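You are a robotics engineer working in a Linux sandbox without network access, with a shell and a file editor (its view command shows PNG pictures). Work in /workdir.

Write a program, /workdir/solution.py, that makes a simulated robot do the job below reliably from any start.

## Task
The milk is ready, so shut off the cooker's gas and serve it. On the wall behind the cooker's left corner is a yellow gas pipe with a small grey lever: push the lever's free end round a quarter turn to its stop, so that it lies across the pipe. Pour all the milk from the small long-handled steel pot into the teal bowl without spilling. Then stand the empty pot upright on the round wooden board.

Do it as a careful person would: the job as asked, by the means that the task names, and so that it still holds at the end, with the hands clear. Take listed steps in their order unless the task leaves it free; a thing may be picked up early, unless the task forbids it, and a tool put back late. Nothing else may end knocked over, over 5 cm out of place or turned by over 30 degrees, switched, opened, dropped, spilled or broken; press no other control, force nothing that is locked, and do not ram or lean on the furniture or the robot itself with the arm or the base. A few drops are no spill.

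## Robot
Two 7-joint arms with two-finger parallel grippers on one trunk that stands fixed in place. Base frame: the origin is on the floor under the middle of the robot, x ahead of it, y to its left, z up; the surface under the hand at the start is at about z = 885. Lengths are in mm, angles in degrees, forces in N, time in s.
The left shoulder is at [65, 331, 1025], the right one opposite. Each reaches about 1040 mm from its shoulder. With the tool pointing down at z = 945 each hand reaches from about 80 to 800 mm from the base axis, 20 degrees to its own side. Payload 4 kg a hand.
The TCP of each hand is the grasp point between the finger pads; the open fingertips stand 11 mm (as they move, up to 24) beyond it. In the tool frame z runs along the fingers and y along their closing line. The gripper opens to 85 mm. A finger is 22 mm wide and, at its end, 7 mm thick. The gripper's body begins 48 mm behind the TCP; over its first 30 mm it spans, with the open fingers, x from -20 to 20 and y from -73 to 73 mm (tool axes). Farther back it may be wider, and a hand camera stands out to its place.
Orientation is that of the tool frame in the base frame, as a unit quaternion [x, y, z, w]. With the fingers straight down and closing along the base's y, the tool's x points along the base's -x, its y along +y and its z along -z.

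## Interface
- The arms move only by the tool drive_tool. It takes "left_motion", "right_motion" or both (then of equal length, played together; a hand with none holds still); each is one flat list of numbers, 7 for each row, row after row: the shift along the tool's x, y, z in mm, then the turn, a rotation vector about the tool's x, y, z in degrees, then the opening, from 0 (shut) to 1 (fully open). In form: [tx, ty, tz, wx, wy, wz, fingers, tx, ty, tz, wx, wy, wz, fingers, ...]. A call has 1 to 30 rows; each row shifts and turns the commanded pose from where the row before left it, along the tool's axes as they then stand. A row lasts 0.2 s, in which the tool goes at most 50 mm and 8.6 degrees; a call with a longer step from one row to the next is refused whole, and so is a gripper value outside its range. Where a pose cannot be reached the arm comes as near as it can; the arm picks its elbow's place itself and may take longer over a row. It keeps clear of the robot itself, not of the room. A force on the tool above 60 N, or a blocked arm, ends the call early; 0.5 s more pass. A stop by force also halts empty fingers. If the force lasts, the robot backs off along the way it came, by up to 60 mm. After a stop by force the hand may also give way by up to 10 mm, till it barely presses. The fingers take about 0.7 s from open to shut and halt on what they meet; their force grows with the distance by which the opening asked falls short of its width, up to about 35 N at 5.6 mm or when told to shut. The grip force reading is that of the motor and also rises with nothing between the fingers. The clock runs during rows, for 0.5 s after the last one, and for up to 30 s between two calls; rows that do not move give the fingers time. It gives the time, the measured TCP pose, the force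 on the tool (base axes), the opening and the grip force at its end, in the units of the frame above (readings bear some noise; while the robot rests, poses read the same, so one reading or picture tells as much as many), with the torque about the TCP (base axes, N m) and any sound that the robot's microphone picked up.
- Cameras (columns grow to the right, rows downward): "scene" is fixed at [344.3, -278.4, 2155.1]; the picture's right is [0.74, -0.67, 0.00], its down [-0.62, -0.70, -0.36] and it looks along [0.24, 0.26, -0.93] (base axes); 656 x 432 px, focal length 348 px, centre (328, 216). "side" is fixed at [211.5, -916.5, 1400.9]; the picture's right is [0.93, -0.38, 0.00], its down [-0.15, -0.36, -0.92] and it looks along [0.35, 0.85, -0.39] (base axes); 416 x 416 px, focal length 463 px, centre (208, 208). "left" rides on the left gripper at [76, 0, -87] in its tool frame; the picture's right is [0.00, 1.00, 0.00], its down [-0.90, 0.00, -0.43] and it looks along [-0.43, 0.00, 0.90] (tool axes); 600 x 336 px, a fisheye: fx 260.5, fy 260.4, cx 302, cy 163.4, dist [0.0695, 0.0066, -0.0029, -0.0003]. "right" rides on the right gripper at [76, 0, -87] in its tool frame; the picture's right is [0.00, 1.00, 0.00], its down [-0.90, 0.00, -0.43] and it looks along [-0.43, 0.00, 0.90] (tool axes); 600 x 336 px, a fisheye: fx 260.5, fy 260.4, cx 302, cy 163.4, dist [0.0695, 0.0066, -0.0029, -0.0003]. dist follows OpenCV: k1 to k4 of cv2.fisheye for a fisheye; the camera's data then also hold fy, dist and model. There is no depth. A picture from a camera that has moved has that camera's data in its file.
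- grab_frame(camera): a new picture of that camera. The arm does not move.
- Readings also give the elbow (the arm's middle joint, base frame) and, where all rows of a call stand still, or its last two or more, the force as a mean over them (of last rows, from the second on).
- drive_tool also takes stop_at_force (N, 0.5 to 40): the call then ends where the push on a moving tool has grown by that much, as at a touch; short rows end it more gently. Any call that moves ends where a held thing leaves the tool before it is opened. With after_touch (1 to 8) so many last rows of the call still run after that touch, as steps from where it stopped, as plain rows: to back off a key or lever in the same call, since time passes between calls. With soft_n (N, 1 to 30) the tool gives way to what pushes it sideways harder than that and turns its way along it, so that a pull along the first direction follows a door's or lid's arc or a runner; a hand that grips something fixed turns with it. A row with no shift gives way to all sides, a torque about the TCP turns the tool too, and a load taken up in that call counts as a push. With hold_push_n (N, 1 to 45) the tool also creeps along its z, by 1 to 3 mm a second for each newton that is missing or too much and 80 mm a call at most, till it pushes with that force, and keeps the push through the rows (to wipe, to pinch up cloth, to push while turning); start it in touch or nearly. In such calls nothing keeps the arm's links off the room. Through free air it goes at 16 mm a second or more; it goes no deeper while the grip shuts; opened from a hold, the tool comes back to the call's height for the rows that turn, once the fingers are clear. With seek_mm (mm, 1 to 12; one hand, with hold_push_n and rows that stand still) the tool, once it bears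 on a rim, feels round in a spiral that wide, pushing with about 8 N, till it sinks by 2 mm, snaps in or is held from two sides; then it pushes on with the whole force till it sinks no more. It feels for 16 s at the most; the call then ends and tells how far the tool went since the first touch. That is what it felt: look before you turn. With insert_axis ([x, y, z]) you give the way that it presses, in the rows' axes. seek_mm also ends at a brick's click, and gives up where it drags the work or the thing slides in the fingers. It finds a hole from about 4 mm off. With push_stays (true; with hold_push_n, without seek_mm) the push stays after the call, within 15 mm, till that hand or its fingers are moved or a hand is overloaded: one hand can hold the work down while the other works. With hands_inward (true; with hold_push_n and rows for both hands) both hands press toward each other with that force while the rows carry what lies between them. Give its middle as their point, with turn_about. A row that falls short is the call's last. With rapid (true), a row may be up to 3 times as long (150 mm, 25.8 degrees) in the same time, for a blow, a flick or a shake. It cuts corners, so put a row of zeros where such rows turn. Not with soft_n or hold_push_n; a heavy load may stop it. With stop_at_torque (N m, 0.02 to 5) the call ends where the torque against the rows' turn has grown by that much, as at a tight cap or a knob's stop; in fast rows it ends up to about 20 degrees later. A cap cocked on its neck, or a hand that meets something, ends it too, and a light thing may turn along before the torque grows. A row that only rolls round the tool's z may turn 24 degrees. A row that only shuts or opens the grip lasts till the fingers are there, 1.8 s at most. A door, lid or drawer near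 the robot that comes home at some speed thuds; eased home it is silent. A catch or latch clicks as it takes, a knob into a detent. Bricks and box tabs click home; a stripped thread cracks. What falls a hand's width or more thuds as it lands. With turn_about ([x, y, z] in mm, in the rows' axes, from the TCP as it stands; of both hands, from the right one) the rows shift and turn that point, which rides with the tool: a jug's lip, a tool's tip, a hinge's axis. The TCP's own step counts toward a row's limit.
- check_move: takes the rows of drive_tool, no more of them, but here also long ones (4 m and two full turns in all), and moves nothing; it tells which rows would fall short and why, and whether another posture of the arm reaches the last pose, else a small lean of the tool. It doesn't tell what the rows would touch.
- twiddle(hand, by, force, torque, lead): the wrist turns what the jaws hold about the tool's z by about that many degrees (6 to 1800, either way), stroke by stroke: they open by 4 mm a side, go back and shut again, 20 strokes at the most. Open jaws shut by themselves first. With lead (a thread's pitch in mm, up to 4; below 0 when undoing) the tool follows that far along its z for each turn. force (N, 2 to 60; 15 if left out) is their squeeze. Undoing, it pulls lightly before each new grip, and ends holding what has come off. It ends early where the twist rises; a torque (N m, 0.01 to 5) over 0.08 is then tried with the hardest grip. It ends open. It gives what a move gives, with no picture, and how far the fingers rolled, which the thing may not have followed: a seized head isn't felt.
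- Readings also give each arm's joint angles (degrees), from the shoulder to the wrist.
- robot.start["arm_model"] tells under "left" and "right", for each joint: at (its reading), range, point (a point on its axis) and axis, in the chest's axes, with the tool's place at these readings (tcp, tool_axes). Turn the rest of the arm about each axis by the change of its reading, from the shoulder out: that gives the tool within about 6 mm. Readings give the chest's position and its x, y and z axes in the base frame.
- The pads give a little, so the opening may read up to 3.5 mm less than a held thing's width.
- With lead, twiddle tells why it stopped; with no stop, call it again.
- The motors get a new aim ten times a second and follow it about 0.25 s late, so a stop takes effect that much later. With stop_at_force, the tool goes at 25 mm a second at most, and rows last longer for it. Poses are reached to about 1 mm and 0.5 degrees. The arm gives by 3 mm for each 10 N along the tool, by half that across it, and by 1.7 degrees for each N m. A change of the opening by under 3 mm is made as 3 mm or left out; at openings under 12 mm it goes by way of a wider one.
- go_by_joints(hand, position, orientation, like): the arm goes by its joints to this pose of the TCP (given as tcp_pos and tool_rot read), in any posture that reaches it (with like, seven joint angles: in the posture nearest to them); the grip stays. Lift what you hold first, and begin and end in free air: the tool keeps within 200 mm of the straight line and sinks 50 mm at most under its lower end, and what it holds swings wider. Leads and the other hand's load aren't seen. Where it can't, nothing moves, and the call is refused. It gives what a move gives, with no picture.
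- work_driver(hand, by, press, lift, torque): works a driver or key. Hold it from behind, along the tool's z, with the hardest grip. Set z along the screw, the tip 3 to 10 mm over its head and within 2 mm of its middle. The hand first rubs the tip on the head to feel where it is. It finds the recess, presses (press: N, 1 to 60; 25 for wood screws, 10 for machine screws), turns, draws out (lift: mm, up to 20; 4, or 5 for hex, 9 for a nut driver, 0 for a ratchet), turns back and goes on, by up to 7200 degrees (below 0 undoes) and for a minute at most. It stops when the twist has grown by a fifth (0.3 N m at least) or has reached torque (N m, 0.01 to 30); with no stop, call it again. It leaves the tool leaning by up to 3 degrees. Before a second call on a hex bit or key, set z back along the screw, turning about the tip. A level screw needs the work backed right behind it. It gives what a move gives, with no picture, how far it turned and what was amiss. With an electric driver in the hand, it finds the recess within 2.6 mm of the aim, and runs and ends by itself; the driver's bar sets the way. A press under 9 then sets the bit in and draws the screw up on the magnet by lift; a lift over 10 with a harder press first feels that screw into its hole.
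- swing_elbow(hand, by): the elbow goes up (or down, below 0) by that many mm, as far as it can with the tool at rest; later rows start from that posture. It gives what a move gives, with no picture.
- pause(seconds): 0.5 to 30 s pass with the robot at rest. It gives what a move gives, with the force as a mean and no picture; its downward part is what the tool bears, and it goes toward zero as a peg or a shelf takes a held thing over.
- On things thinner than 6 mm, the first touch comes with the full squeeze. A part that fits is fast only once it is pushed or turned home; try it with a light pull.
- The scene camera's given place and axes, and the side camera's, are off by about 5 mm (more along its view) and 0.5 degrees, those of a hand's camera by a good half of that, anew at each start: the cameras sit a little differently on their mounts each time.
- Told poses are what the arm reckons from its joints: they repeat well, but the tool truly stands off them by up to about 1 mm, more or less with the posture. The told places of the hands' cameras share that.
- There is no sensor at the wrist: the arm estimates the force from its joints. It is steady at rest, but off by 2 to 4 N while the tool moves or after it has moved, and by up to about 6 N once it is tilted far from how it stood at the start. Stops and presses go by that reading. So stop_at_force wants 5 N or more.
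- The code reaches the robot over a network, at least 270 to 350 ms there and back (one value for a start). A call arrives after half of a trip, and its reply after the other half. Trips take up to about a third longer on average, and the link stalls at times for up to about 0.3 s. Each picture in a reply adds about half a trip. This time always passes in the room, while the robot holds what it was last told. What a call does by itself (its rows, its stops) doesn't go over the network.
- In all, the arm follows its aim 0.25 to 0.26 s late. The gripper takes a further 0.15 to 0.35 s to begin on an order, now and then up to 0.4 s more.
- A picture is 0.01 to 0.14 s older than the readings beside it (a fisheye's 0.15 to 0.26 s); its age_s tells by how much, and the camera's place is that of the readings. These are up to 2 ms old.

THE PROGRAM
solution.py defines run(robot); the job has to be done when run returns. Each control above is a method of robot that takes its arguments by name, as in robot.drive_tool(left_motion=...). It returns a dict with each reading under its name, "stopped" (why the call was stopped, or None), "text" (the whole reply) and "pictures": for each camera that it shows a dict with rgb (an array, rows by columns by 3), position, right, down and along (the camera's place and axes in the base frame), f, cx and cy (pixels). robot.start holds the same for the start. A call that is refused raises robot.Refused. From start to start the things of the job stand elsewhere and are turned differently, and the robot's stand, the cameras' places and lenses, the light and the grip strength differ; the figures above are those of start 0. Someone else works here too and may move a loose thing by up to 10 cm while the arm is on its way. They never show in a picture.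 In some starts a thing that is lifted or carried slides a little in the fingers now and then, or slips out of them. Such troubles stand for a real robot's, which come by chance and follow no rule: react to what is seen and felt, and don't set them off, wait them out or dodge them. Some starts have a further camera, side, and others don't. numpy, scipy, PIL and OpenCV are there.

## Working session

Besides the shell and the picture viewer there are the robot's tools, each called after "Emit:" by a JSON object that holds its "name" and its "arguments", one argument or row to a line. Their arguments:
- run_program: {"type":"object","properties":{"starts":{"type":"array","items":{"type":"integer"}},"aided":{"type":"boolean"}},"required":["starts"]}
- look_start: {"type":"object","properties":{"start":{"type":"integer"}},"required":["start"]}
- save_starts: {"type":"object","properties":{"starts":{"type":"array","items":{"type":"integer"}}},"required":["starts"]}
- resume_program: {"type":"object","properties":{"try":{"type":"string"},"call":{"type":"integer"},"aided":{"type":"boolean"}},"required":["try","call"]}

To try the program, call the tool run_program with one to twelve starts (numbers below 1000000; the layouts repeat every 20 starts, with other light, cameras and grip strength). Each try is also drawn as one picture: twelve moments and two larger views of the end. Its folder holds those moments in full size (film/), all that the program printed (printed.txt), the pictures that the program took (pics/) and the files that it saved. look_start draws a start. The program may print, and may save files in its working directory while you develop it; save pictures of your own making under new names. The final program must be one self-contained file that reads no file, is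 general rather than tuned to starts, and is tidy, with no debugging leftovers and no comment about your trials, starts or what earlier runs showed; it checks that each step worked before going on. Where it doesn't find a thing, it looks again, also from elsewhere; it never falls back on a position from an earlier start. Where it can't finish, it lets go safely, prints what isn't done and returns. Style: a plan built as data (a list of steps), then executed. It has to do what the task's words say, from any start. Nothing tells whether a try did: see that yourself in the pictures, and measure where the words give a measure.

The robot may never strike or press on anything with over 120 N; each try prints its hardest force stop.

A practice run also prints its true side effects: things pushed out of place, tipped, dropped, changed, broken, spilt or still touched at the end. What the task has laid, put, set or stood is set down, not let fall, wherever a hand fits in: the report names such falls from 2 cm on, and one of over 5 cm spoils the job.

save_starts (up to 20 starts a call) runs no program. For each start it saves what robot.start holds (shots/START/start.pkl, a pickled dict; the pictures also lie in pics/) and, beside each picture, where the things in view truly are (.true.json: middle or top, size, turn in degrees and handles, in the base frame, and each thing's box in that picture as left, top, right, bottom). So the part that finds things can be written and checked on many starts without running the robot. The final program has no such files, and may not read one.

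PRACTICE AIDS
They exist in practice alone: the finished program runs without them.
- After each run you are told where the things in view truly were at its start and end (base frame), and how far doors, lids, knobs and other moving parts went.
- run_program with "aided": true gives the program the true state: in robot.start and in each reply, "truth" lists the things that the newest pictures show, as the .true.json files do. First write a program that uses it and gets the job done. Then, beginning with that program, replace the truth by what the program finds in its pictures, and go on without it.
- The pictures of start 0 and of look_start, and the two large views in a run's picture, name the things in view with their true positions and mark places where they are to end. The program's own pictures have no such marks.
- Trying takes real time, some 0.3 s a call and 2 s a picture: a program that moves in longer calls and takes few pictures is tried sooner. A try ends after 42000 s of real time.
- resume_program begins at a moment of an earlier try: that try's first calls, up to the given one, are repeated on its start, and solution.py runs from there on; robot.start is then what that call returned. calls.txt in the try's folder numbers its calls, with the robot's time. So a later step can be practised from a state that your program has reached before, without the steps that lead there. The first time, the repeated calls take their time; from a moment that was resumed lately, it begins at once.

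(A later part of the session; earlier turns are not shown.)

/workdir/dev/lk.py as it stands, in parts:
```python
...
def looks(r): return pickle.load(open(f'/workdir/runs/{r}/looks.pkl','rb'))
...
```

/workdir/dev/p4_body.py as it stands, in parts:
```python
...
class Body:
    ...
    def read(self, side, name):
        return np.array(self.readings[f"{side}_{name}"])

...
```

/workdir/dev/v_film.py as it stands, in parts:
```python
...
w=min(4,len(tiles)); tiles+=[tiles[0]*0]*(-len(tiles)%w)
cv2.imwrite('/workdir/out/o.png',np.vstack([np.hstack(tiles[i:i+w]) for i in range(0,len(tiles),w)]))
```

```bash
cd /workdir; cat dev/p5_job.py
```

```text
# ---------------------------------------------------------------- poses for the lever and the pot

# The left hand is rolled a little, so that the same corner of its shut fingers bears on the lever up to the stop.
PUSHERS = [pointing(16, 22) @ turn(Z, 18), pointing(22, 28) @ turn(Z, 22)]
FINGER_CORNER = np.array([-13.4, 12.5, 11.5])
VALVE_LOOKOUT = shift(-110, -25, 35)
LEVER_SHUT = 87.5

CARRY_Z = GRATE_Z + 60
HALF_OPEN = 0.45

# A slow trickle runs down the pot's wall, so the pot is tipped briskly and low. Its lip starts far enough in from
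# the bowl's rim (LIP_INSETS, by tilt) for its foot to be over the bowl too, and draws back as the stream grows.
POUR_TILTS = np.r_[0, 2, 6, 11, np.arange(17, 109, 6.5), 111, 112]
LIP_INSETS = {48: 78.0, 74: 52.0}
RIM_GAP, EMPTY_TILT = 10.0, 104.0

# The hand takes the pot's rim on one side; the milk leaves between the other side and the far handle.
Grasp = namedtuple("Grasp", "hold spout")
GRASPS = [Grasp(turn(Z, flip + side * 20) @ shift(-6, -side * 50, 62) @ pointing(0, dip), flip + side * 65)
          for flip in (0, 180) for side in (-1, 1) for dip in (40, 55)]


def behind_lever(valve, hand, angle, gap=0.0):
    """Tool pose in which the shut fingertips lie a gap behind the lever's free end."""
    touch = place(turn(X, angle), np.array([LEVER_X, LEVER_WIDTH / 2 + gap, LEVER_LENGTH - 10]))
    return valve @ shift(*touch) @ hand @ shift(*-FINGER_CORNER)


def lever_way(valve, angle):
    """The direction in which the lever's free end moves at an angle."""
    return -(valve @ turn(X, angle))[:3, 1]


def tipped(spout, tilt):
    """Pose of the pot that pours along x into a bowl at the origin, as low as clears the bowl's rim."""
    inset = np.interp(tilt, list(LIP_INSETS), list(LIP_INSETS.values()))
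    pot = shift(inset - BOWL_RADIUS, 0, BOWL_TOP) @ turn(Y, tilt) @ shift(-POT_RADIUS, 0, -POT_HEIGHT) @ turn(Z, -spout)
    rises = np.arange(90, 5, -0.5)
    rim = place(np.linalg.inv(pot), ring(BOWL_RADIUS, BOWL_TOP, 90) - rises[:, None, None] * Z)
    gaps = np.min([part.distance(rim).min(1) for part in POT_PARTS], 0)
    return shift(z=rises[np.argmin(np.r_[gaps[:-1] > RIM_GAP, False])]) @ pot


def pour_ways(bowl, grasp, tilts):
    """The pot's poses through the tilts, for each of a fan of directions in which it may pour."""
    poses = np.array([tipped(grasp.spout, tilt) for tilt in tilts])
    straight = grasp.spout - 180 * round(grasp.spout / 180)
    return np.array([shift(*bowl) @ turn(Z, straight + angle) @ poses for angle in range(-90, 81, 10)])


# ---------------------------------------------------------------- the job

class Job:
    """What is known of the things, and the actions of which the plan is made."""

    def __init__(self, robot):
        self.body = Body(robot)
        self.kitchen = self.valve = self.pusher = self.lever = None
        self.dishes = {BOWL: None, BOARD: None}
        self.pot = self.grasp = self.hold = self.tipping = None
        self.poured = False

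    # ------------------------------------------------ knowing the room

    def obstacles(self):
        if self.kitchen is None:
            return []
        things = furniture(self.kitchen)
        things += [Post(at, dish.profile[0][0] + 2, dish.profile[0][1]) for dish, at in self.dishes.items() if at is not None]
        return things + [bottles(self.kitchen, self.kitchen[:3, 3] if self.dishes[BOARD] is None else self.dishes[BOARD])]

    def easiest(self, side, ways):
        """The index of the way of tool poses that the arm follows best from where it is."""
        load = place(np.linalg.inv(self.hold), POT_HULL) if side == "right" and self.hold is not None else ()
        postures = np.tile(self.body.joints(side), (len(ways), 1))
        cost = self.body.planner(side, self.obstacles(), load).rehearse(postures, ways)[0]
        NOTE('easiest', cost.round())  #DEV
        if not np.isfinite(cost.min()):
            raise Trouble(f"the {side} arm has no free way on from here")
        return cost.argmin()

    def observe(self, *needed):
        """Look at the bowl, the board and the pot in the hand; gives the hand's view and the scene's."""
        hand, scene = self.body.look("right"), self.body.look("scene")
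        if self.hold is not None:
            self.check_hold(hand)
        for dish, expected in self.dishes.items():
            found = find_dish(dish, hand, scene, self.kitchen, expected)
            NOTE(dish.name, found, truth=dish.name)  #DEV
            if found is not None:
                self.dishes[dish] = found
            elif dish in needed:
                raise Trouble(f"the {dish.name} is not to be seen")
        return hand, scene

    def held_pot(self):
        return self.body.tool("right") @ np.linalg.inv(self.hold)

    def fingers_empty(self):
        return self.body.read("right", "grip_width") < 1.5

    def check_hold(self, view):
        hold = None if self.fingers_empty() else find_hold(view, self.body.tool("right"), self.grasp.hold)
        if hold is None:
            raise Trouble("the pot is not seen in the fingers")
        self.hold = hold
        NOTE('held', place(self.held_pot(), 32.5 * Z), 'tilt', tilt_of(self.held_pot()).round(), 'slid', twist_between(self.grasp.hold, hold), truth='pot')  #DEV

    def find_cooker(self):
        in_scene = find_kitchen(self.body.look("scene"), height_doubt=8)
        guess = None if in_scene is None else shift(*in_scene[:2, 3]) @ turn(Z, heading_of(in_scene))
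        by_hand = find_kitchen(self.body.look("right"), guess)
        self.kitchen = guess if by_hand is None else by_hand
        if self.kitchen is None:
            raise Trouble("the cooker is not to be seen")
        if in_scene is not None:
            self.body.scene_correction = self.kitchen @ np.linalg.inv(in_scene)
        NOTE('kitchen', self.kitchen[:3, 3], heading_of(self.kitchen).round(1), by_hand is not None)  #DEV

    # ------------------------------------------------ the gas valve

    def face_valve(self):
        if self.pusher is not None:
            return
        valve, options = self.kitchen @ VALVE_IN_KITCHEN, []
        planner = self.body.planner("left", self.obstacles())
        for hand in PUSHERS:
            way = [valve @ VALVE_LOOKOUT @ hand, behind_lever(valve, hand, 0, 11) @ shift(z=-35),
                   *[behind_lever(valve, hand, angle) for angle in (0, 30, 60, 90)], valve @ VALVE_LOOKOUT @ hand]
            options += [(cost, first, hand) for cost, first, _ in planner.entries(way, self.body.joints("left"))]
        if not options:
            raise Trouble("the valve is out of reach")
        _, posture, hand = min(options, key=lambda option: option[0])
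        self.body.travel("left", posture, self.obstacles())
        self.pusher = hand

    def read_lever(self):
        view = self.body.look("left")
        valve = find_valve(view, self.kitchen @ VALVE_IN_KITCHEN)
        lever = None if valve is None else find_lever(view, valve)
        if lever is None:
            raise Trouble("the valve's lever is not to be seen")
        self.valve, self.lever = valve, lever
        NOTE('valve', valve[:3, 3], lever, truth='valve')  #DEV

    def lever_felt(self):
        """The lever's angle, judged by where the fingers that push it are."""
        angles = np.arange(-10.0, 101.0)
        arc = np.array([behind_lever(self.valve, self.pusher, angle) for angle in angles])
        return angles[apart(arc, self.body.tool("left")).argmin()]

    def reach_lever(self):
        ready = behind_lever(self.valve, self.pusher, self.lever, 11)
        self.body.opening["left"] = 0.0
        self.body.glide("left", ready @ shift(z=-45))
        if self.body.feel("left", ready, 9, 4):
            raise Trouble("the fingers met something on their way behind the lever")
        return ready

    def leave_lever(self):
        NOTE('felt', self.lever_felt())  #DEV
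        self.body.back_off("left", behind_lever(self.valve, self.pusher, self.lever_felt(), 12))
        self.draw_back()
        self.read_lever()

    def draw_back(self):
        self.body.glide("left", self.valve @ VALVE_LOOKOUT @ self.pusher)
        self.body.grip("left", 1.0)

    def swing_lever(self):
        """Push in short strokes. The arm gives, mostly across the tool, so its aim has to lead the fingers."""
        aim, fingers = self.reach_lever(), self.pusher[:3, 2]
        for _ in range(16):
            angle, last = self.lever_felt(), aim
            onward = lever_way(self.valve, angle + 10)
            give = onward - 0.75 * fingers * (fingers @ onward)
            lag = max(0, (last - self.body.tool("left"))[:3, 3] @ onward / (give @ onward))
            aim = shift(*give * lag) @ behind_lever(self.valve, self.pusher, angle + 10)
            if self.body.drive("left", [blend(last, aim, k / 3) for k in (1, 2, 3)], start=last) or angle > 85:
                break
        self.leave_lever()

    def seat_lever(self):
        """Press home a lever that was too stiff for the strokes."""
        if self.lever < LEVER_SHUT:
            self.reach_lever()
            self.body.press("left", lever_way(self.valve, np.clip(65, self.lever + 3, self.lever + 20)), 45)
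            self.leave_lever()

    def check_lever(self):
        if self.lever < LEVER_SHUT:
            raise Trouble(f"the lever stands at {self.lever:.0f} of 90 degrees")

    # ------------------------------------------------ taking the pot

    def locate_pot(self):
        """Search the cooker, the board and the counter."""
        views = self.observe(BOWL, BOARD)
        places = [(self.kitchen @ shift(z=GRATE_Z), 238), (shift(*self.dishes[BOARD]) @ shift(z=BOARD_TOP), 70),
                  (self.kitchen @ shift(-20, -500, COUNTER_Z), 238)]
        pot, score = max((find_pot(views, *where) for where in places), key=lambda found: found[1])
        NOTE('pot', pot[:3, 3], heading_of(pot).round(), score.round(2), truth='pot')  #DEV
        if score < 0.3:
            raise Trouble("the pot is not to be seen")
        self.pot = pot

    def pot_moved(self, reach):
        """Look at the standing pot from close by; true if it is not where it was thought to be."""
        pot, score = find_pot([self.body.look("right")], self.pot, reach)
        NOTE('pot close', pot[:3, 3], heading_of(pot).round(), score.round(2), truth='pot')  #DEV
        if score < 0.35:
            raise Trouble("the pot is not to be seen from close by")
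        moved, self.pot = apart(pot, self.pot) > 5, pot
        return moved

    def choose_grasp(self):
        """The grasp, and the posture to start it from, with which the arm does the rest best."""
        body, options = self.body, []
        for grasp in GRASPS:
            tool = self.pot @ grasp.hold
            if tool[0, 2] < 0:
                continue
            way = [tool @ shift(z=-110), tool, shift(z=CARRY_Z - self.pot[2, 3]) @ tool]
            entries = body.planner("right", self.obstacles()).entries(way, body.joints("right"))
            if not entries:
                continue
            cost, first, last = map(np.array, zip(*entries))
            ways = (self.board_ways() if self.poured else pour_ways(self.dishes[BOWL], grasp, (0, 40, 80, 115, 60, 0))) @ grasp.hold
            loaded = body.planner("right", self.obstacles(), place(np.linalg.inv(grasp.hold), POT_HULL))
            onward = loaded.rehearse(np.repeat(last, len(ways), 0), np.tile(ways, (len(last), 1, 1, 1)))[0]
            cost += onward.reshape(len(last), -1).min(1)
            NOTE('grasp', grasp.spout, np.degrees(np.arcsin(-grasp.hold[2, 2])).round(), cost.min().round(), first[cost.argmin()].round())  #DEV
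            options += [option for option in zip(cost, first, [grasp] * len(cost)) if np.isfinite(option[0])]
        if not options:
            raise Trouble("the pot is out of reach")
        return min(options, key=lambda option: option[0])[1:]

    def take_pot(self):
        if self.hold is not None:
            return
        body = self.body
        self.locate_pot()
        posture, self.grasp = self.choose_grasp()
        body.travel("right", posture, self.obstacles() + [Post(self.pot[:3, 3], 60, self.pot[2, 3] + 70)])
        for _ in range(3):
            self.pot_moved(112)
            body.opening["right"] = HALF_OPEN
            body.glide("right", self.pot @ self.grasp.hold @ shift(z=-110))
            body.glide("right", self.pot @ self.grasp.hold @ shift(z=-50))
            if not self.pot_moved(112):
                break
            body.glide("right", body.tool("right") @ shift(z=-60))
        else:
            raise Trouble("the pot does not stay in one place")
        if body.feel("right", self.pot @ self.grasp.hold, 8, 4):
            raise Trouble("the fingers met something on their way over the rim")
        body.grip("right", 0.0)
        self.check_hold(body.look("right"))
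        body.glide("right", shift(z=CARRY_Z - self.pot[2, 3]) @ body.tool("right"), 10)

    def hover(self, dish, pose_over):
        """Bring the pot to its pose over a dish, following the dish if it was moved and the pot if it slid."""
        for _ in range(4):
            self.body.glide("right", pose_over(self.dishes[dish]) @ self.hold, 15, 3)
            self.observe(dish)
            wanted = pose_over(self.dishes[dish])
            if apart(wanted, self.held_pot()) < 12 and tilt_of(self.held_pot()) < 8:
                return wanted
        raise Trouble(f"the pot does not come to rest over the {dish.name}")

    # ------------------------------------------------ pouring

    def carry_to_bowl(self):
        self.observe(BOWL)
        ways = pour_ways(self.dishes[BOWL], self.grasp, POUR_TILTS)
        way = ways[self.easiest("right", ways[:, [0, 8, 14, -1, 10, 0]] @ self.hold)]
        self.tipping = shift(*-self.dishes[BOWL]) @ way
        self.hover(BOWL, lambda bowl: shift(*bowl) @ shift(z=12) @ self.tipping[0])

    def pour(self):
        body, poses = self.body, shift(*self.dishes[BOWL]) @ self.tipping
        body.glide("right", poses[0] @ self.hold, 6, 2)
        body.follow("right", poses[1:] @ self.hold)
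        self.check_hold(body.look("right"))
        if tilt_of(self.held_pot()) < EMPTY_TILT + 3:
            body.glide("right", poses[-1] @ self.hold)
            self.check_hold(body.look("right"))
        steepest = tilt_of(self.held_pot())
        body.call("pause", seconds=2)
        body.glide("right", shift(z=8) @ poses[-1] @ self.hold)
        body.follow("right", shift(z=8) @ poses[-2::-1] @ self.hold)
        if steepest < EMPTY_TILT:
            raise Trouble(f"the pot was tipped by only {steepest:.0f} degrees")

    def check_bowl(self):
        _, scene = self.observe()
        if shows_milk(scene, self.dishes[BOWL]) is False:
            raise Trouble("there is no milk in the bowl")
        self.poured = True

    # ------------------------------------------------ standing the pot on the board

    def board_ways(self):
        """The pot's poses above and on the board, for each way round that it may stand."""
        return np.array([[shift(*self.dishes[BOARD][:2], z) @ turn(Z, heading) for z in (CARRY_Z, BOARD_TOP)]
                         for heading in range(-180, 180, 15)])

    def carry_to_board(self):
        self.observe(BOARD)
        ways = self.board_ways()
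        above = shift(*-self.dishes[BOARD]) @ ways[self.easiest("right", ways @ self.hold), 0]
        self.pot = shift(z=BOARD_TOP - CARRY_Z) @ self.hover(BOARD, lambda board: shift(*board) @ above)

    def set_down(self):
        """Lower the pot to where it is to stand, feel it touch, let go and draw back."""
        body = self.body
        body.glide("right", shift(z=25) @ self.pot @ self.hold, 10, 3)
        self.check_hold(body.look("right"))
        body.glide("right", shift(z=12) @ self.pot @ self.hold, 6, 2)
        for _ in range(3):
            touched = body.feel("right", shift(z=-12) @ self.pot @ self.hold, 6, 1.5)
            if self.held_pot()[2, 3] < self.pot[2, 3] + 5:
                break
        else:
            raise Trouble("the pot met something before it was down")
        if not touched:
            raise Trouble("nothing bears the pot")
        self.let_go()

    def let_go(self):
        self.hold = None
        self.body.grip("right", HALF_OPEN)
        self.body.glide("right", self.body.tool("right") @ shift(z=-110))
        self.body.grip("right", 1.0)

    def check_pot(self):
        self.pot_moved(56)
        self.observe(BOARD)
        off = np.linalg.norm((self.pot[:3, 3] - self.dishes[BOARD])[:2])
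        if off > BOARD_RADIUS - POT_RADIUS:
            raise Trouble(f"the pot stands {off:.0f} mm off the board's middle")

    # ------------------------------------------------ after a trouble

    def step_aside(self, side, reach, height):
        """Move up and aside, to see things from elsewhere; a held pot is levelled."""
        tool = self.body.tool(side)
        if side == "right" and self.hold is not None:
            pot = self.held_pot()
            tool = shift(*pot[:3, 3]) @ turn(Z, heading_of(pot)) @ self.hold
        raised = shift(z=max(0, height - tool[2, 3])) @ tool
        offsets = RANDOM.permutation(ring(reach, 0, 12))[:5]
        ways = [[raised, shift(*offset) @ raised] for offset in offsets]
        for pose in ways[self.easiest(side, ways)]:
            self.body.glide(side, pose, 12, 3)

    def recover_left(self):
        if self.body.opening["left"] < 1:
            self.draw_back()
        elif self.pusher is not None and self.lever is None:
            self.step_aside("left", 30, 0)

    def recover_right(self):
        if self.body.opening["right"] < 1 and (self.hold is None or self.fingers_empty()):
            self.let_go()
        self.step_aside("right", 90, 1130 if self.hold is None else 1080)

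    def put_back(self):
        """Stand a pot that is still held where it last stood or was to stand."""
        if self.hold is not None:
            self.body.glide("right", shift(z=CARRY_Z - self.pot[2, 3]) @ self.pot @ self.hold, 12, 3)
            self.set_down()
            self.recover_right()


# A step whose actions fail is tried again after each of its remedies.
Step = namedtuple("Step", "aim actions remedies")
LOOK_AGAIN, TAKE_AFRESH = [Job.recover_right], [Job.recover_right, Job.put_back]
PLAN = [
    Step("find the cooker", [Job.find_cooker], [LOOK_AGAIN] * 5),
    Step("shut the gas valve", [Job.face_valve, Job.read_lever, Job.swing_lever, Job.seat_lever, Job.check_lever],
         [[Job.recover_left]] * 5),
    Step("pour the milk into the bowl", [Job.take_pot, Job.carry_to_bowl, Job.pour, Job.check_bowl],
         [LOOK_AGAIN, TAKE_AFRESH] * 3),
    Step("stand the pot on the board", [Job.take_pot, Job.carry_to_board, Job.set_down, Job.check_pot],
         [LOOK_AGAIN, TAKE_AFRESH] * 3),
]


def attempt(job, actions):
    """Do the actions in turn; true if all of them worked."""
    try:
        for action in actions:
            NOTE('>>', action.__name__)  #DEV
            action(job)
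    except Trouble as trouble:
        print(f"  trouble: {trouble}")
        NOTE('TROUBLE', trouble)  #DEV
        return False
    return True


def run(robot):
    job = Job(robot)
    for number, step in enumerate(PLAN):
        for remedy in step.remedies:
            if attempt(job, step.actions):
                print(f"done: {step.aim}")
                break
            attempt(job, remedy)
        else:
            attempt(job, [Job.put_back])
            print("not done: " + "; ".join(left.aim for left in PLAN[number:]))
            return
```

```bash
cd /workdir/runs; ls | tail -30; ls 026_start52 026_start52/film; cat 026_start52/printed.txt; grep -n "take_pot" 026_start52/log.txt | head; awk '/>> take_pot/{f=1} f' 026_start52/log.txt | grep -v "SCORE" | cut -c1-220 | head -70
```

```text
018_start37
019_start37
020_start33
020_start37
021_start13
021_start37
022_start13
022_start37
023_start40
023_start41
023_start44
023_start46
023_start47
023_start51
023_start56
023_start57
024_start44
025_start42
025_start43
025_start45
025_start48
025_start49
025_start50
026_start49
026_start52
026_start53
026_start54
026_start55
026_start58
026_start59
026_start52:
calls.txt
film
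film.png
log.txt
looks.pkl
pics
printed.txt
solution.py

026_start52/film:
00_0s.png
01_12s.png
02_38s.png
03_55s.png
04_68s.png
05_105s.png
06_131s.png
07_162s.png
08_200s.png
09_243s.png
10_304s.png
11_355s.png
done: find the cooker
done: shut the gas valve
  trouble: the right arm was stopped: stopped in row 9 (right hand): the held thing left the tool; the commanded pose is now the measured one
  trouble: the pot is not to be seen
  trouble: the pot is not to be seen from close by
  trouble: the right arm has no free way on from here
  trouble: the right arm fell short
  trouble: the right arm fell short
  trouble: the pot is not to be seen from close by
  trouble: the right arm fell short
  trouble: the right arm fell short
not done: pour the milk into the bowl; stand the pot on the board; epilogue
57:>> take_pot 
111:>> take_pot 
125:>> take_pot 
147:>> take_pot 
171:>> take_pot 
205:>> take_pot 
>> take_pot 
  look right 4 
  look scene 5 
bowl [ 336.3 -342.     0. ] 
board [ 531.5 -378.4    0. ] 
pot [684.5 -95.2 915. ] -1.0 0.46 
grasp -65 40.0 2490.0 [  42.   35.  -13.   80.   63.   66. -101.] 
grasp -65 55.0 1516.0 [ 39.  36.  -5.  63.  37.  69. -74.] 
grasp 65 40.0 2785.0 [ -5.  14. -22. 114.  28.   4. -23.] 
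grasp 65 55.0 2367.0 [-21.  26. -52.  91.  35.  41. -24.] 
  92 r leg c88/86 p[ 388. -107. 1189.] q[ 34  12  -4  67   4 100 124] dq2 F[-0.9  1.  -1. ] w85.2 
  95 r leg c87/86 p[ 417. -102. 1176.] q[ 33  14  -5  67   7  97 104] dq1 F[-0.4  0.8 -0.2] w85.2 
  97 r leg c83/83 p[ 445.  -97. 1164.] q[34 16 -5 67 11 94 84] dq0 F[-0.6  1.4 -1.4] w85.2 
  99 r leg c79/80 p[ 472.  -91. 1152.] q[34 19 -6 66 14 91 64] dq1 F[-0.4 -0.1  0.3] w85.2 
  101 r leg c76/75 p[ 499.  -84. 1139.] q[35 21 -6 66 18 88 44] dq0 F[-0.1  0.5 -0.7] w85.2 
  103 r leg c74/73 p[ 525.  -77. 1128.] q[36 23 -5 65 20 84 25] dq1 F[ 0.3  1.6 -0.4] w85.2 
  105 r leg c74/72 p[ 550.  -69. 1115.] q[37 26 -4 65 23 81  6] dq1 F[-0.4  0.4 -0.1] w85.2 
  107 r leg c76/75 p[ 574.  -60. 1103.] q[ 37  28  -5  64  27  78 -14] dq1 F[ 0.5  0.4 -1.1] w85.2 
  109 r leg c79/75 p[ 597.  -50. 1091.] q[ 39  31  -3  64  29  75 -34] dq2 F[-0.1  0.3 -1.3] w85.2 
  111 r leg c83/83 p[ 618.  -37. 1079.] q[ 38  33  -5  63  34  72 -54] dq0 F[ 1.   0.5 -0.2] w85.2 
  113 r leg c66/66 p[ 638.  -23. 1067.] q[ 39  36  -6  63  37  69 -74] dq0 F[-0.3  0.1 -0.8] w85.2 
  look right 6 
pot close [684.3 -90.  915. ] 0.0 0.53 
  118 r drive2 p[ 637.  -20. 1067.] q[ 39  36  -6  63  37  69 -73] dp[ 0.6 -0.3  0.1] F[ 0.2  0.  -0.5] w37.9 
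  120 r drive5 p[ 669.  -31. 1018.] q[ 37  39  -5  66  38  61 -75] dp[ 0.1 -0.2 -0.1] F[ 0.8 -0.2  0.1] w37.9 
  look right 7 
pot close [684.5 -91.  915. ] 0.0 0.47 
  125 r drive13 p[696. -42. 977.] q[ 34  43  -4  66  38  57 -74] dp[-0.1 -0.2  0.4] F[ 0.5  0.1 -1.3] w37.9 
  127 r drive3 p[695. -42. 978.] q[ 34  43  -4  66  38  57 -74] dp[-0.3  0.3  0.6] F[ 0.9 -0.6  0. ] w6.5 
  look right 8 
held [683.7 -89.2 944.6] tilt 2.0 slid [ 0.3 -2.3 -1.9] 
  130 r drive7 p[ 695.  -41. 1038.] q[ 34  41  -5  59  36  64 -68] dp[-0.5  0.6 -0.1] F[ 0.7  0.4 -4.1] w5.5 
>> carry_to_bowl 
  look right 9 
  look scene 10 
held [ 688.9  -89.6 1002.7] tilt 11.0 slid [ -2.3 -10.5  -1.5] 
bowl [ 333.3 -341.8    0. ] 
board [ 525.8 -379.3    0. ] 
easiest [  inf   inf   inf   inf 1539.   inf   inf   inf   inf   inf   inf   inf   inf   inf   inf   inf   inf   inf] 
  135 r drive27 p[ 624.  -98. 1039.] q[ 36  32  -2  73  34  66 -80] dp[225.8 180.6  -3.2] F[ 1.5  0.2 -1.5] w0.0 stopped in row 9 (right hand): the held thing left the tool; the commanded pose is now the measured one 
TROUBLE the right arm was stopped: stopped in row 9 (right hand): the held thing left the tool; the commanded pose is now the measured one 
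>> recover_right 
  137 r drive3 p[ 624.  -98. 1039.] q[ 36  32  -2  72  34  66 -80] dp[0.  0.1 0. ] F[ 1.6  0.2 -1.5] w37.9 
  139 r drive8 p[ 572.  -68. 1132.] q[ 41  28  -3  63  33  82 -78] dp[-0.7  0.2  0.5] F[ 0.3 -0.7 -2.6] w37.9 
  142 r drive3 p[ 573.  -68. 1132.] q[ 41  28  -3  63  33  81 -78] dp[ 0.4 -0.2 -0.4] F[ 0.3 -0.8 -2.7] w85.2 
easiest [ 33.  50.  43.  51. 186.] 
  143 r drive2 p[ 573.  -68. 1132.] q[ 41  28  -3  63  33  81 -78] dp[0. 0. 0.] F[ 0.4 -0.7 -2.7] w85.2 
  146 r drive9 p[ 618. -146. 1132.] q[ 32  26  -2  66  31  75 -69] dp[ 0.4 -0.3  0. ] F[-0.1  0.7 -1. ] w85.2 
>> take_pot 
  look right 11 
  look scene 12 
bowl [ 335.9 -337.1    0. ] 
board [ 528.7 -372.3    0. ] 
pot [ 708.1 -149.   915. ] -57.0 0.28 
TROUBLE the pot is not to be seen 
>> recover_right 
easiest [23. 15. 30. 22. 16.] 
  162 r drive2 p[ 618. -146. 1131.] q[ 32  26  -2  66  31  75 -69] dp[ 0.   0.3 -0.4] F[-0.4  0.8 -1.2] w85.2 
  165 r drive9 p[ 528. -146. 1132.] q[ 37  15  -3  82  32  74 -78] dp[0.  0.5 0. ] F[ 0.  -0.2 -1.2] w85.2 
>> put_back 
>> take_pot 
  look right 13 
  look scene 14 
bowl [ 339.6 -334.9    0. ] 
board [ 531.2 -370.8    0. ] 
pot [ 610.1 -141.4  915. ] 41.0 0.36 
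grasp -65 40.0 1469.0 [ -2.   3. -30. 127.  82.   7. -86.] 
grasp -65 55.0 1494.0 [ 23.   6.  -3. 106.   7.  32. -10.] 
grasp 65 40.0 3068.0 [ 25.  38.  67.  97. -82.  93. 118.] 
grasp 65 55.0 2481.0 [-45.  48. -83.  80.  30.  60.  32.] 
```

```bash
cd /workdir/runs; cat 026_start53/printed.txt;  awk '/>> take_pot/{f=1} f' 026_start53/log.txt | grep -v "SCORE b\|leg c\|^grasp" | cut -c1-200 | head -120
```

```text
done: find the cooker
done: shut the gas valve
done: pour the milk into the bowl
  trouble: the pot is not seen in the fingers
  trouble: the board is not to be seen
  trouble: the pot met something before it was down
  trouble: the pot is not seen in the fingers
  trouble: the pot is not seen in the fingers
  trouble: the pot is not seen in the fingers
  trouble: the pot is not seen in the fingers
  trouble: the pot is not seen in the fingers
  trouble: the pot is not seen in the fingers
  trouble: the pot is not seen in the fingers
not done: stand the pot on the board; epilogue
>> take_pot 
  look right 4 
  look scene 5 
bowl [ 274.2 -331.2    0. ] 
board [ 463.1 -400.     0. ] 
pot [635.9 -91.9 915. ] 0.0 0.45 
  look right 6 
pot close [633.4 -88.  915. ] -0.0 0.56 
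  104 r drive2 p[ 586.  -17. 1067.] q[ 34  32 -21  72  46  72 -84] dp[0.4 0.5 0.2] F[1.7 2.7 2. ] w38.4 stops so far: 1 
  106 r drive5 p[ 618.  -30. 1017.] q[ 32  36 -19  74  48  65 -85] dp[ 0.3 -1.  -0.9] F[0.3 3.4 1.6] w38.4 stops so far: 1 
  look right 7 
pot close [633.3 -89.1 915. ] 0.0 0.44 
  112 r drive13 p[645. -40. 977.] q[ 30  39 -17  76  50  58 -86] dp[0.2 0.2 0.4] F[0.1 4.7 1.5] w38.4 stops so far: 1 
  114 r drive3 p[645. -40. 978.] q[ 30  39 -18  76  50  59 -86] dp[0.  0.2 0.5] F[1.4 4.1 3. ] w6.1 stops so far: 1 
  look right 8 
SCORE hold 0.38 
held [631.7 -85.4 947.1] tilt 2.0 slid [ 0.6 -0.6 -3.3] 
  118 r drive8 p[ 645.  -40. 1037.] q[ 29  36 -20  70  48  66 -80] dp[-0.1 -0.1 -0.8] F[ 0.1  2.9 -2.7] w5.7 stops so far: 1 
>> carry_to_bowl 
  look right 9 
  look scene 10 
SCORE hold 0.38 
held [638.6 -89.1 999. ] tilt 8.0 slid [-1.9 -7.6 -0.1] 
bowl [ 272.9 -328.9    0. ] 
board [ 455.9 -401.5    0. ] 
easiest [  inf   inf   inf   inf   inf 1461. 1479. 1565. 1812.   inf   inf   inf   inf   inf   inf   inf   inf   inf] 
  126 r drive27 p[ 325. -253. 1044.] q[  30    1  -16  113   27   78 -114] dp[-0.5  1.8 -0.5] F[ 1.5  2.9 -3.8] w5.2 stops so far: 1 
  look right 11 
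  look scene 12 
SCORE hold 0.41 
held [ 287.1 -282.7 1006.1] tilt 1.0 slid [-1.2 -7.8 -2.1] 
bowl [ 275.7 -329.     0. ] 
board [ 463.5 -396.7    0. ] 
>> pour 
  130 r drive3 p[ 325. -254. 1034.] q[  29    0  -16  115   27   75 -113] dp[-0.4 -0.7  0.8] F[ 0.2  0.6 -2.5] w5.2 stops so far: 1 
  135 r drive20 p[ 298. -354. 1051.] q[ 54 -81  96 137 -13  48 -32] dp[ 0.3  0.8 -0.8] F[1.4 3.4 4.5] w3.1 stops so far: 1 
  look right 13 
SCORE hold 0.37 
held [ 284.6 -297.2 1024.1] tilt 106.0 slid [  0.1 -16.3  -4.6] 
  138 r drive4 p[ 300. -357. 1052.] q[ 58 -89  99 134 -11  52 -28] dp[ 0.5 -1.1 -0.1] F[1.8 3.1 3.8] w3.1 stops so far: 1 
  look right 14 
SCORE hold 0.34 
held [ 284.9 -300.1 1029. ] tilt 112.0 slid [ -0.3 -17.2  -4.9] 
  143 r drive2 p[ 299. -355. 1060.] q[ 60 -88  97 133 -12  52 -28] dp[-0.   0.8  0. ] F[1.  2.7 5. ] w3.1 stops so far: 1 
  148 r drive20 p[ 328. -252. 1042.] q[ 36  -2   0 113  18  73 -97] dp[ 0.8  0.2 -0.5] F[ 1.1  0.9 -1.6] w3.1 stops so far: 1 
>> check_bowl 
  look right 15 
  look scene 16 
SCORE hold 0.36 
held [ 289.2 -285.  1000.9] tilt 2.0 slid [  1.6 -18.5  -3.5] 
bowl [ 276.1 -328.8    0. ] 
board [ 464.3 -394.6    0. ] 
SCORE milk 0.01 0.55 
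>> take_pot 
>> carry_to_board 
  look right 17 
  look scene 18 
SCORE hold 0.35 
held [ 288.3 -285.8 1001.4] tilt 3.0 slid [  1.9 -18.3  -3.5] 
bowl [ 275.3 -329.     0. ] 
board [ 464.3 -394.6    0. ] 
easiest [2512.   inf   inf   inf   inf   inf   inf   inf 2351. 1769. 1538. 1413. 1307. 1246. 1224. 1263. 1331. 1380. 1387. 1401. 1528. 1801.   inf   inf] 
  158 r drive25 p[ 447. -348. 1050.] q[ 23   0  31 108  -7  57  24] dp[-0.5 -0.3 -0.4] F[-0.8  2.  -1.1] w2.7 stops so far: 1 
  look right 19 
  look scene 20 
SCORE hold 0.27 
TROUBLE the pot is not seen in the fingers 
>> recover_right 
easiest [260.  17.  24.  17.  23.] 
  161 r drive4 p[ 446. -348. 1080.] q[ 23  -2  30 104  -6  62  24] dp[-0.1 -0.5  0.1] F[ 0.7  2.7 -3.8] w2.7 stops so far: 1 
  164 r drive9 p[ 492. -269. 1080.] q[28  5 24 98 -6 61 12] dp[ 0.6  0.7 -0.3] F[ 2.1  1.2 -0.7] w2.7 stops so far: 1 
>> take_pot 
>> carry_to_board 
  look right 21 
  look scene 22 
SCORE hold 0.35 
held [ 509.  -313.8 1027.1] tilt 5.0 slid [ -2.2 -21.2  -4.9] 
bowl None 
board None 
TROUBLE the board is not to be seen 
>> recover_right 
easiest [15. 22. inf 23. 19.] 
  168 r drive3 p[ 495. -263. 1081.] q[35  8 28 94 -1 65  6] dp[-0.1 -0.6  0.8] F[ 1.3  0.6 -1.3] w2.7 stops so far: 1 
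  170 r drive9 p[ 450. -340. 1080.] q[ 29   0  31 102   0  64  16] dp[0.2 0.3 0.1] F[ 1.6  2.4 -3.7] w3.1 stops so far: 1 
>> put_back 
  174 r drive16 p[ 547. -190. 1068.] q[ 39  19  25  82  -1  68 -16] dp[-0.1 -0.2 -0.3] F[-0.4  1.4 -2.9] w3.1 stops so far: 1 
  178 r drive16 p[ 646.  -40. 1057.] q[ 40  47  27  36  -8  91 -39] dp[ 1.6 -1.2  0. ] F[ 1.9  1.6 -1.7] w3.1 stops so far: 1 
  180 r drive5 p[ 644.  -39. 1022.] q[ 42  47  27  44  -8  84 -39] dp[-0.8  0.3 -0.1] F[ 2.2  3.4 -0.9] w3.1 stops so far: 1 
  look right 23 
SCORE hold 0.31 
held [630.1 -81.3 978.7] tilt 15.0 slid [-9.1 -8.5 -9.7] 
  184 r drive9 p[ 639.  -36. 1000.] q[ 54  47  34  56   4  73 -45] dp[-0.1  2.3  5.6] F[1.3 2.9 7.3] w3.1 stops so far: 1 
  186 r drive20 p[ 640.  -37. 1000.] q[ 54  47  34  56   4  72 -45] dp[ 0.9  1.2 29.2] F[ 2.   2.7 -1. ] w3.1 stops so far: 1 stopped in row 6 (right hand): the force on the tool changed by as much as
  188 r drive20 p[639. -38. 999.] q[ 54  47  34  55   4  74 -45] dp[ 0.1  0.7 28.9] F[ 2.6  3.8 -0.5] w3.1 stops so far: 1 stopped in row 5 (right hand): the force on the tool changed by as much as wa
  190 r drive20 p[639. -37. 999.] q[ 54  47  33  55   4  74 -45] dp[ 0.3  1.4 28.6] F[2.6 3.8 0.2] w3.1 stops so far: 1 stopped in row 5 (right hand): the force on the tool changed by as much as was a
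TROUBLE the pot met something before it was down 
>> take_pot 
>> carry_to_board 
  look right 24 
  look scene 25 
SCORE hold 0.31 
held [631.7 -90.2 965.6] tilt 4.0 slid [-5.3 -8.1 -8. ] 
bowl [ 269.3 -332.9    0. ] 
board [ 456.1 -400.2    0. ] 
easiest [  inf   inf   inf   inf   inf   inf   inf 3599. 2492. 2102. 2018. 1949. 1874. 1831. 1826. 1919. 1979. 1980. 1889. 1825. 1880. 2158. 2565.   inf] 
  197 r drive19 p[ 522. -223. 1021.] q[ 26   7  16 111  -6  36  33] dp[-0.6 -0.5 -0.6] F[ 2.2  3.5 -1.3] w3.1 stops so far: 1 
  201 r drive19 p[ 405. -408. 1044.] q[-13  11  28 102 -31  81 141] dp[ 0.1 -0.2 -1.3] F[ 2.   1.3 -0.2] w3.1 stops so far: 1 
  look right 26 
  look scene 27 
SCORE hold 0.28 
TROUBLE the pot is not seen in the fingers 
>> recover_right 
easiest [236.  inf  30.  inf  28.] 
  205 r drive5 p[ 406. -407. 1080.] q[-12  10  28  97 -30  87 136] dp[-0.3  0.2  0.2] F[ 1.5  1.2 -2.1] w3.1 stops so far: 1 
  207 r drive9 p[ 361. -329. 1080.] q[ -6  -2  22 109 -27  80 125] dp[0.2 0.7 0. ] F[ 1.4  0.3 -0.4] w3.1 stops so far: 1 
>> take_pot 
>> carry_to_board 
  look right 28 
  look scene 29 
SCORE hold 0.23 
```

View /workdir/runs/026_start52/film.png

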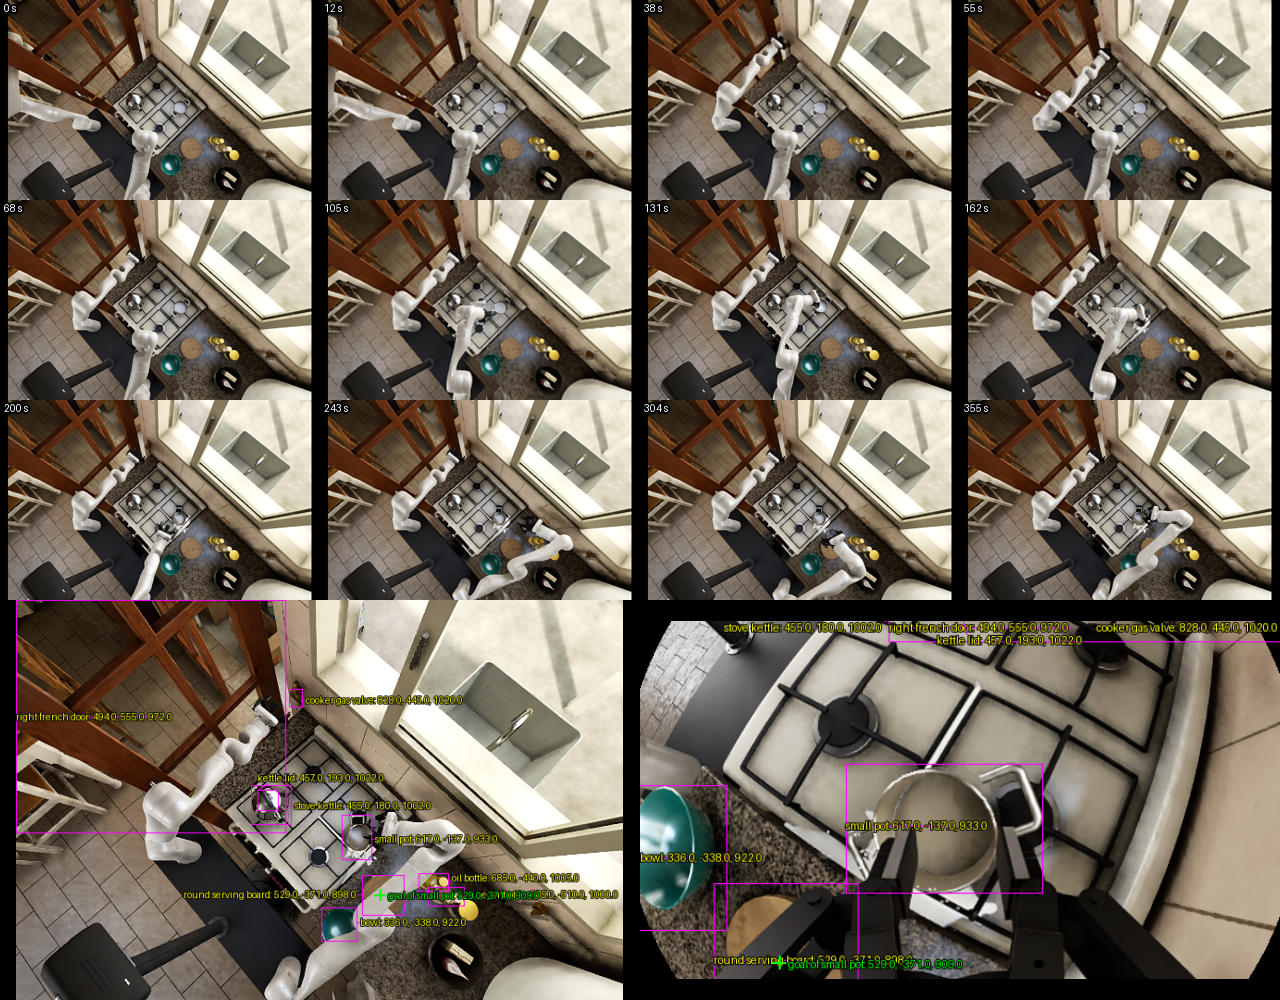

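```bash
cd /workdir; cat dev/lk.py; for r in runs/02[356]_start*; do echo $r; grep -E "^held|left the tool" $r/log.txt | sed -E 's/held \[[^]]*\]//; s/.*(stopped in row [0-9]+).*/SLIPOUT \1/' | tr '\n' '|' | sed -E 's/ +/ /g; s/tilt [0-9.]+ slid//g'; echo; done
```

```text
import pickle,glob,re,os
os.environ['OMP_NUM_THREADS']='1'; os.environ['OPENBLAS_NUM_THREADS']='1'
exec(''.join(open('/workdir/dev/'+f).read() for f in 'p1_geometry.py p2_arms.py p3_vision.py p3b_finders.py'.split()))
NOTE=lambda *a,**k:None
np.set_printoptions(suppress=True,precision=2,linewidth=200)
def looks(r): return pickle.load(open(f'/workdir/runs/{r}/looks.pkl','rb'))
def view(d):
    v=View.__new__(View); v.__dict__.update(d['view']); v.rgb=d['rgb'].astype(np.float32); v.fields={}; return v
def draw(v,pose,lines,im=None,c=(0,0,255)):
    im=v.rgb[...,::-1].astype(np.uint8).copy() if im is None else im
    for p in v.project(place(pose,lines.mean(1))): cv2.circle(im,tuple(np.clip(p,-99,9999).astype(int).tolist()),1,c,-1)
    return im
runs/023_start40
  [-0.9 -2.1 -0.4] |  [-0. -1.8 0.3] |  [ 1. -0.1 1.1] |  [ 1. -1.1 0.1] |  [-0.3 -5.7 0.8] |  [ 0.3 -5.6 0.7] |  [-2.8 -7.1 -0.4] |  [-2.5 -7. -0.1] |
runs/023_start41
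  [-2.5 -1. -1.1] |  [-0.6 -1.2 -0.6] |  [ 0.5 -0.1 0.3] |  [ 0.6 0.5 -0.4] |  [-0.3 -0.7 0. ] |  [-0.4 -0.8 -0.1] |  [-1.5 -3. -0.2] |  [-0.1 -1. -0.1] |
runs/023_start44
  [ 0.5 0.6 -0.2] |  [-0.4 -1.2 1.3] |  [-3.2 0.1 0.9] |  [-1.5 -3.2 1.3] |  [-0.3 -1.8 1.1] |  [-3.9 -3.3 1.1] |  [-0.9 -1.1 -0.1] |  [-0.8 -1. -0.4] |  [-0.4 -8.5 -0.3] |  [-1.5 -8.9 -0.7] |  [-1.4 -9.3 -0.8] |
runs/023_start46
  [-0.5 -0.6 -3.3] |  [ 0.1 -1.8 -2.6] |  [ 1.3 0.2 -2. ] |  [ 2.9 -2.9 -1.2] |  [-3.1 -4.8 -1.7] |  [-2.8 -5.8 -1.3] |  [-2.7 -4.9 -2.1] |  [-0.3 -5.5 -2.2] |
runs/023_start47
  [ 0.2 -0.3 -2. ] |  [ 1.6 -1.9 -1.2] |  [ 1.9 1.6 -1.5] |  [ 0.4 -1.8 -1.8] |  [-1.5 -3. -1.3] |  [-1.3 -2.5 -1.5] |  [ 2.4 0.5 -1.6] |  [ 1.3 0.7 -3.3] |
runs/023_start51
  [-0.7 -1.5 -0.6] |  [-0. -2.2 -0.1] |  [-0.2 1.4 -0.9] |  [ 0.6 -1.7 -1.3] |  [-2.4 -1.8 -1.1] |  [-2.2 -2.4 -0.8] |  [-0.6 -2.2 -0.9] |  [-0.2 -2.2 -0.9] |
runs/023_start56
  [-0.9 -1. -1.3] |  [-0.6 -1.6 -1.2] |  [-0.7 0.6 -1. ] |  [-0.5 -2.6 -0.6] |  [-2.2 -3.7 -0.9] |  [-2. -3.5 -0.8] |  [-1.8 -1.5 -1.4] |  [-1.1 -1.1 -1.5] |
runs/023_start57
  [-0.1 -1.8 -0.3] |  [ 0.2 -1.6 -0.2] |  [0.8 0.1 0.2] |  [-1.4 -5.4 0.5] |  [-4.8 -5.7 1.6] |  [-4.3 -6.2 2. ] |  [-2.1 -8.4 0.8] |  [ -3.3 -12. -1.8] |
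runs/025_start42
  [ 0.3 0. -0. ] |  [-0.5 -1.5 0.6] |  [0.1 1.8 1. ] |  [-0.2 -1.9 1.4] |  [-4.2 -2.7 0.6] |  [-4.2 -2.7 0.6] |  [-1.7 -3.2 0.7] |  [-2.3 -1.5 -1.3] |
runs/025_start43
  [ 0.3 -0.5 0.5] |  [-0.9 0. 2.2] |  [-1.1 1.6 0.2] |  [-2.2 0.3 -0.4] |  [-2.7 -0.7 0.4] |  [-2.1 -0.7 0.3] |  [-3. -0.6 0. ] |  [-2. -0.9 0.3] |
runs/025_start45
  [-0.5 -2.2 -0.9] |  [ 0.4 -1.9 -1.2] |  [ 0.1 0. -1.3] |  [ 1.1 -3. -1.4] |  [ 0.5 -0.8 -1.5] |  [-0.5 -2.8 -1.4] |  [ 0.5 -2.1 -0.4] |  [ 0.1 -1.5 -2.7] |
runs/025_start48
  [-2. -0.9 -1.7] |  [-0.1 -1.8 -1.2] |  [-0.6 1.8 -2. ] |  [ 0.7 -0.9 -1.3] |  [-0.4 0.8 -1.8] |  [-2.7 -1.5 -1.7] |  [-0.9 -2. -1.6] |  [-1.4 -1.1 -2.2] |
runs/025_start49

runs/025_start50
  [ 2.8 -0.5 0.3] |SLIPOUT stopped in row 7|SLIPOUT stopped in row 7|  [ 1. -0.6 -0.1] |  [-0.7 -3.8 -0.3] |  [-0.7 -2. -0.5] |  [ 1.3 -4. -0.3] |  [-0.7 -2.2 -0.5] |  [-0.4 -2.4 -0.3] |  [-1.1 -3.8 -1.3] |  [ 0. -3.6 -1. ] |
runs/026_start49
  [-1.7 1.2 1.9] |  [-1.1 0.6 2.7] |  [-0.8 -1.4 1.3] |  [ 0.9 -5. -1.2] |  [-1.2 -2.6 1.3] |  [-1.4 -3.1 1.3] |  [ 1.3 -11.3 2.6] |  [ 1.2 -11.1 2.4] |  [ 1.5 -10.5 2.7] |
runs/026_start52
  [ 0.3 -2.3 -1.9] |  [ -2.3 -10.5 -1.5] |SLIPOUT stopped in row 9|SLIPOUT stopped in row 9|
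runs/026_start53
  [ 0.6 -0.6 -3.3] |  [-1.9 -7.6 -0.1] |  [-1.2 -7.8 -2.1] |  [ 0.1 -16.3 -4.6] |  [ -0.3 -17.2 -4.9] |  [ 1.6 -18.5 -3.5] |  [ 1.9 -18.3 -3.5] |  [ -2.2 -21.2 -4.9] |  [-9.1 -8.5 -9.7] |  [-5.3 -8.1 -8. ] |
runs/026_start54
  [ 0.8 0.1 -0.9] |SLIPOUT stopped in row 7|SLIPOUT stopped in row 7|  [-1.7 0.5 1. ] |  [-2.4 1. -0. ] |  [ 0. 1.8 -0.3] |  [-1.3 -5.9 1.1] |  [-2. -5.2 1.2] |  [-1.9 -2.2 1.1] |  [-0.7 -2.5 1.5] |  [-3.6 -5.3 0.7] |  [-2.6 -5. 0.6] |
runs/026_start55
  [-0.3 -0.4 -0.9] |  [-0.3 -0.9 -0.8] |  [-1.5 -0.9 -0.2] |  [ 1.7 -0.9 -0.3] |  [-3. -0.8 -0.4] |  [-3.1 -0.8 -0.4] |  [-1.2 -2.2 -0.7] |  [-2.2 -2.4 -0.9] |
runs/026_start58
  [-0.6 -0.8 -1.1] |  [-0.5 -2.5 -0.8] |  [ 0.8 0.3 -0.7] |  [-0.6 -2.3 -0.9] |  [ 1.2 -1.3 -0.1] |  [ 0.3 -0.8 -0.5] |  [-1.3 -2.2 -1.6] |  [-1.1 -1.7 -1.7] |
runs/026_start59
  [-1.2 -0.7 -0.7] |  [-0.8 -0.9 -0.7] |  [-0.3 0.4 -0.5] |  [-0.8 -0.7 -0.3] |  [-0.2 0.1 0. ] |  [-0.2 -0.2 0. ] |  [-0.8 -3.7 0.2] |  [-2. -1.6 -0.8] |
```

```bash
cd /workdir; head -c 1500 runs/026_start52/calls.txt; echo; sed -n 60,75p runs/026_start52/calls.txt | cut -c1-250; cat > dev/v_looks.py <<'E'
import sys
exec(open('/workdir/dev/lk.py').read())
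ims=[]
for a in sys.argv[1:]:
    r,ks=a.split(':'); L=looks(r)
    for k in ks.split(','):
        im=L[int(k)]['rgb'][...,::-1].copy()
        im=cv2.resize(im,(600,336)) if im.shape[1]!=600 else im
        cv2.putText(im,f'{r} {k}',(5,15),0,0.5,(0,255,255),1); ims.append(im)
while len(ims)%3: ims.append(ims[0]*0)
cv2.imwrite('/workdir/out/o.png',np.vstack([np.hstack(ims[i:i+3]) for i in range(0,len(ims),3)]))
E
python3 dev/v_looks.py 026_start52:8,9,11 026_start53:8,9,13,17,19,21,23,26,28
```

```text
1 0.5 s grab_frame
2 1.4 s grab_frame
3 5.8 s go_by_joints
4 8.2 s go_by_joints
5 10.2 s go_by_joints
6 12.3 s go_by_joints
7 16.0 s go_by_joints
8 18.3 s go_by_joints
9 20.9 s go_by_joints
10 22.3 s go_by_joints
11 23.8 s go_by_joints
12 25.7 s go_by_joints
13 28.4 s go_by_joints
14 30.3 s go_by_joints
15 31.6 s pause
16 32.0 s grab_frame
17 34.6 s drive_tool
18 37.9 s drive_tool
19 39.3 s drive_tool
20 40.9 s drive_tool
21 42.3 s drive_tool
22 43.8 s drive_tool
23 45.2 s drive_tool
24 46.7 s drive_tool
25 48.1 s drive_tool
26 49.6 s drive_tool
27 51.0 s drive_tool
28 52.4 s drive_tool
29 53.9 s drive_tool
30 55.3 s drive_tool
31 57.0 s drive_tool
32 58.7 s drive_tool
33 60.4 s drive_tool
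34 62.0 s drive_tool
35 64.0 s drive_tool
36 66.2 s drive_tool
37 66.5 s grab_frame
38 67.2 s grab_frame
39 67.6 s grab_frame
40 92.5 s go_by_joints
41 94.6 s go_by_joints
42 96.7 s go_by_joints
43 98.7 s go_by_joints
44 100.7 s go_by_joints
45 102.8 s go_by_joints
46 104.7 s go_by_joints
47 106.7 s go_by_joints
48 108.8 s go_by_joints
49 110.8 s go_by_joints
50 112.8 s go_by_joints
51 114.2 s pause
52 114.5 s grab_frame
53 117.8 s drive_tool
54 119.6 s drive_tool
55 120.0 s grab_frame
56 125.2 s drive_tool
57 127.2 s drive_tool
58 127.6 s grab_frame
59 130.2 s drive_tool
60 130.5 s grab_frame
61 131.1 s grab_frame
62 135.0 s drive_tool
63 137.0 s drive_tool
64 139.4 s drive_tool
65 141.7 s drive_tool
66 142.9 s drive_tool
67 145.6 s drive_tool
68 145.9 s grab_frame
69 146.4 s grab_frame
70
60 130.5 s grab_frame
61 131.1 s grab_frame
62 135.0 s drive_tool
63 137.0 s drive_tool
64 139.4 s drive_tool
65 141.7 s drive_tool
66 142.9 s drive_tool
67 145.6 s drive_tool
68 145.9 s grab_frame
69 146.4 s grab_frame
70 162.4 s drive_tool
71 165.0 s drive_tool
72 165.3 s grab_frame
73 165.7 s grab_frame
74 190.4 s go_by_joints
75 192.4 s go_by_joints
```

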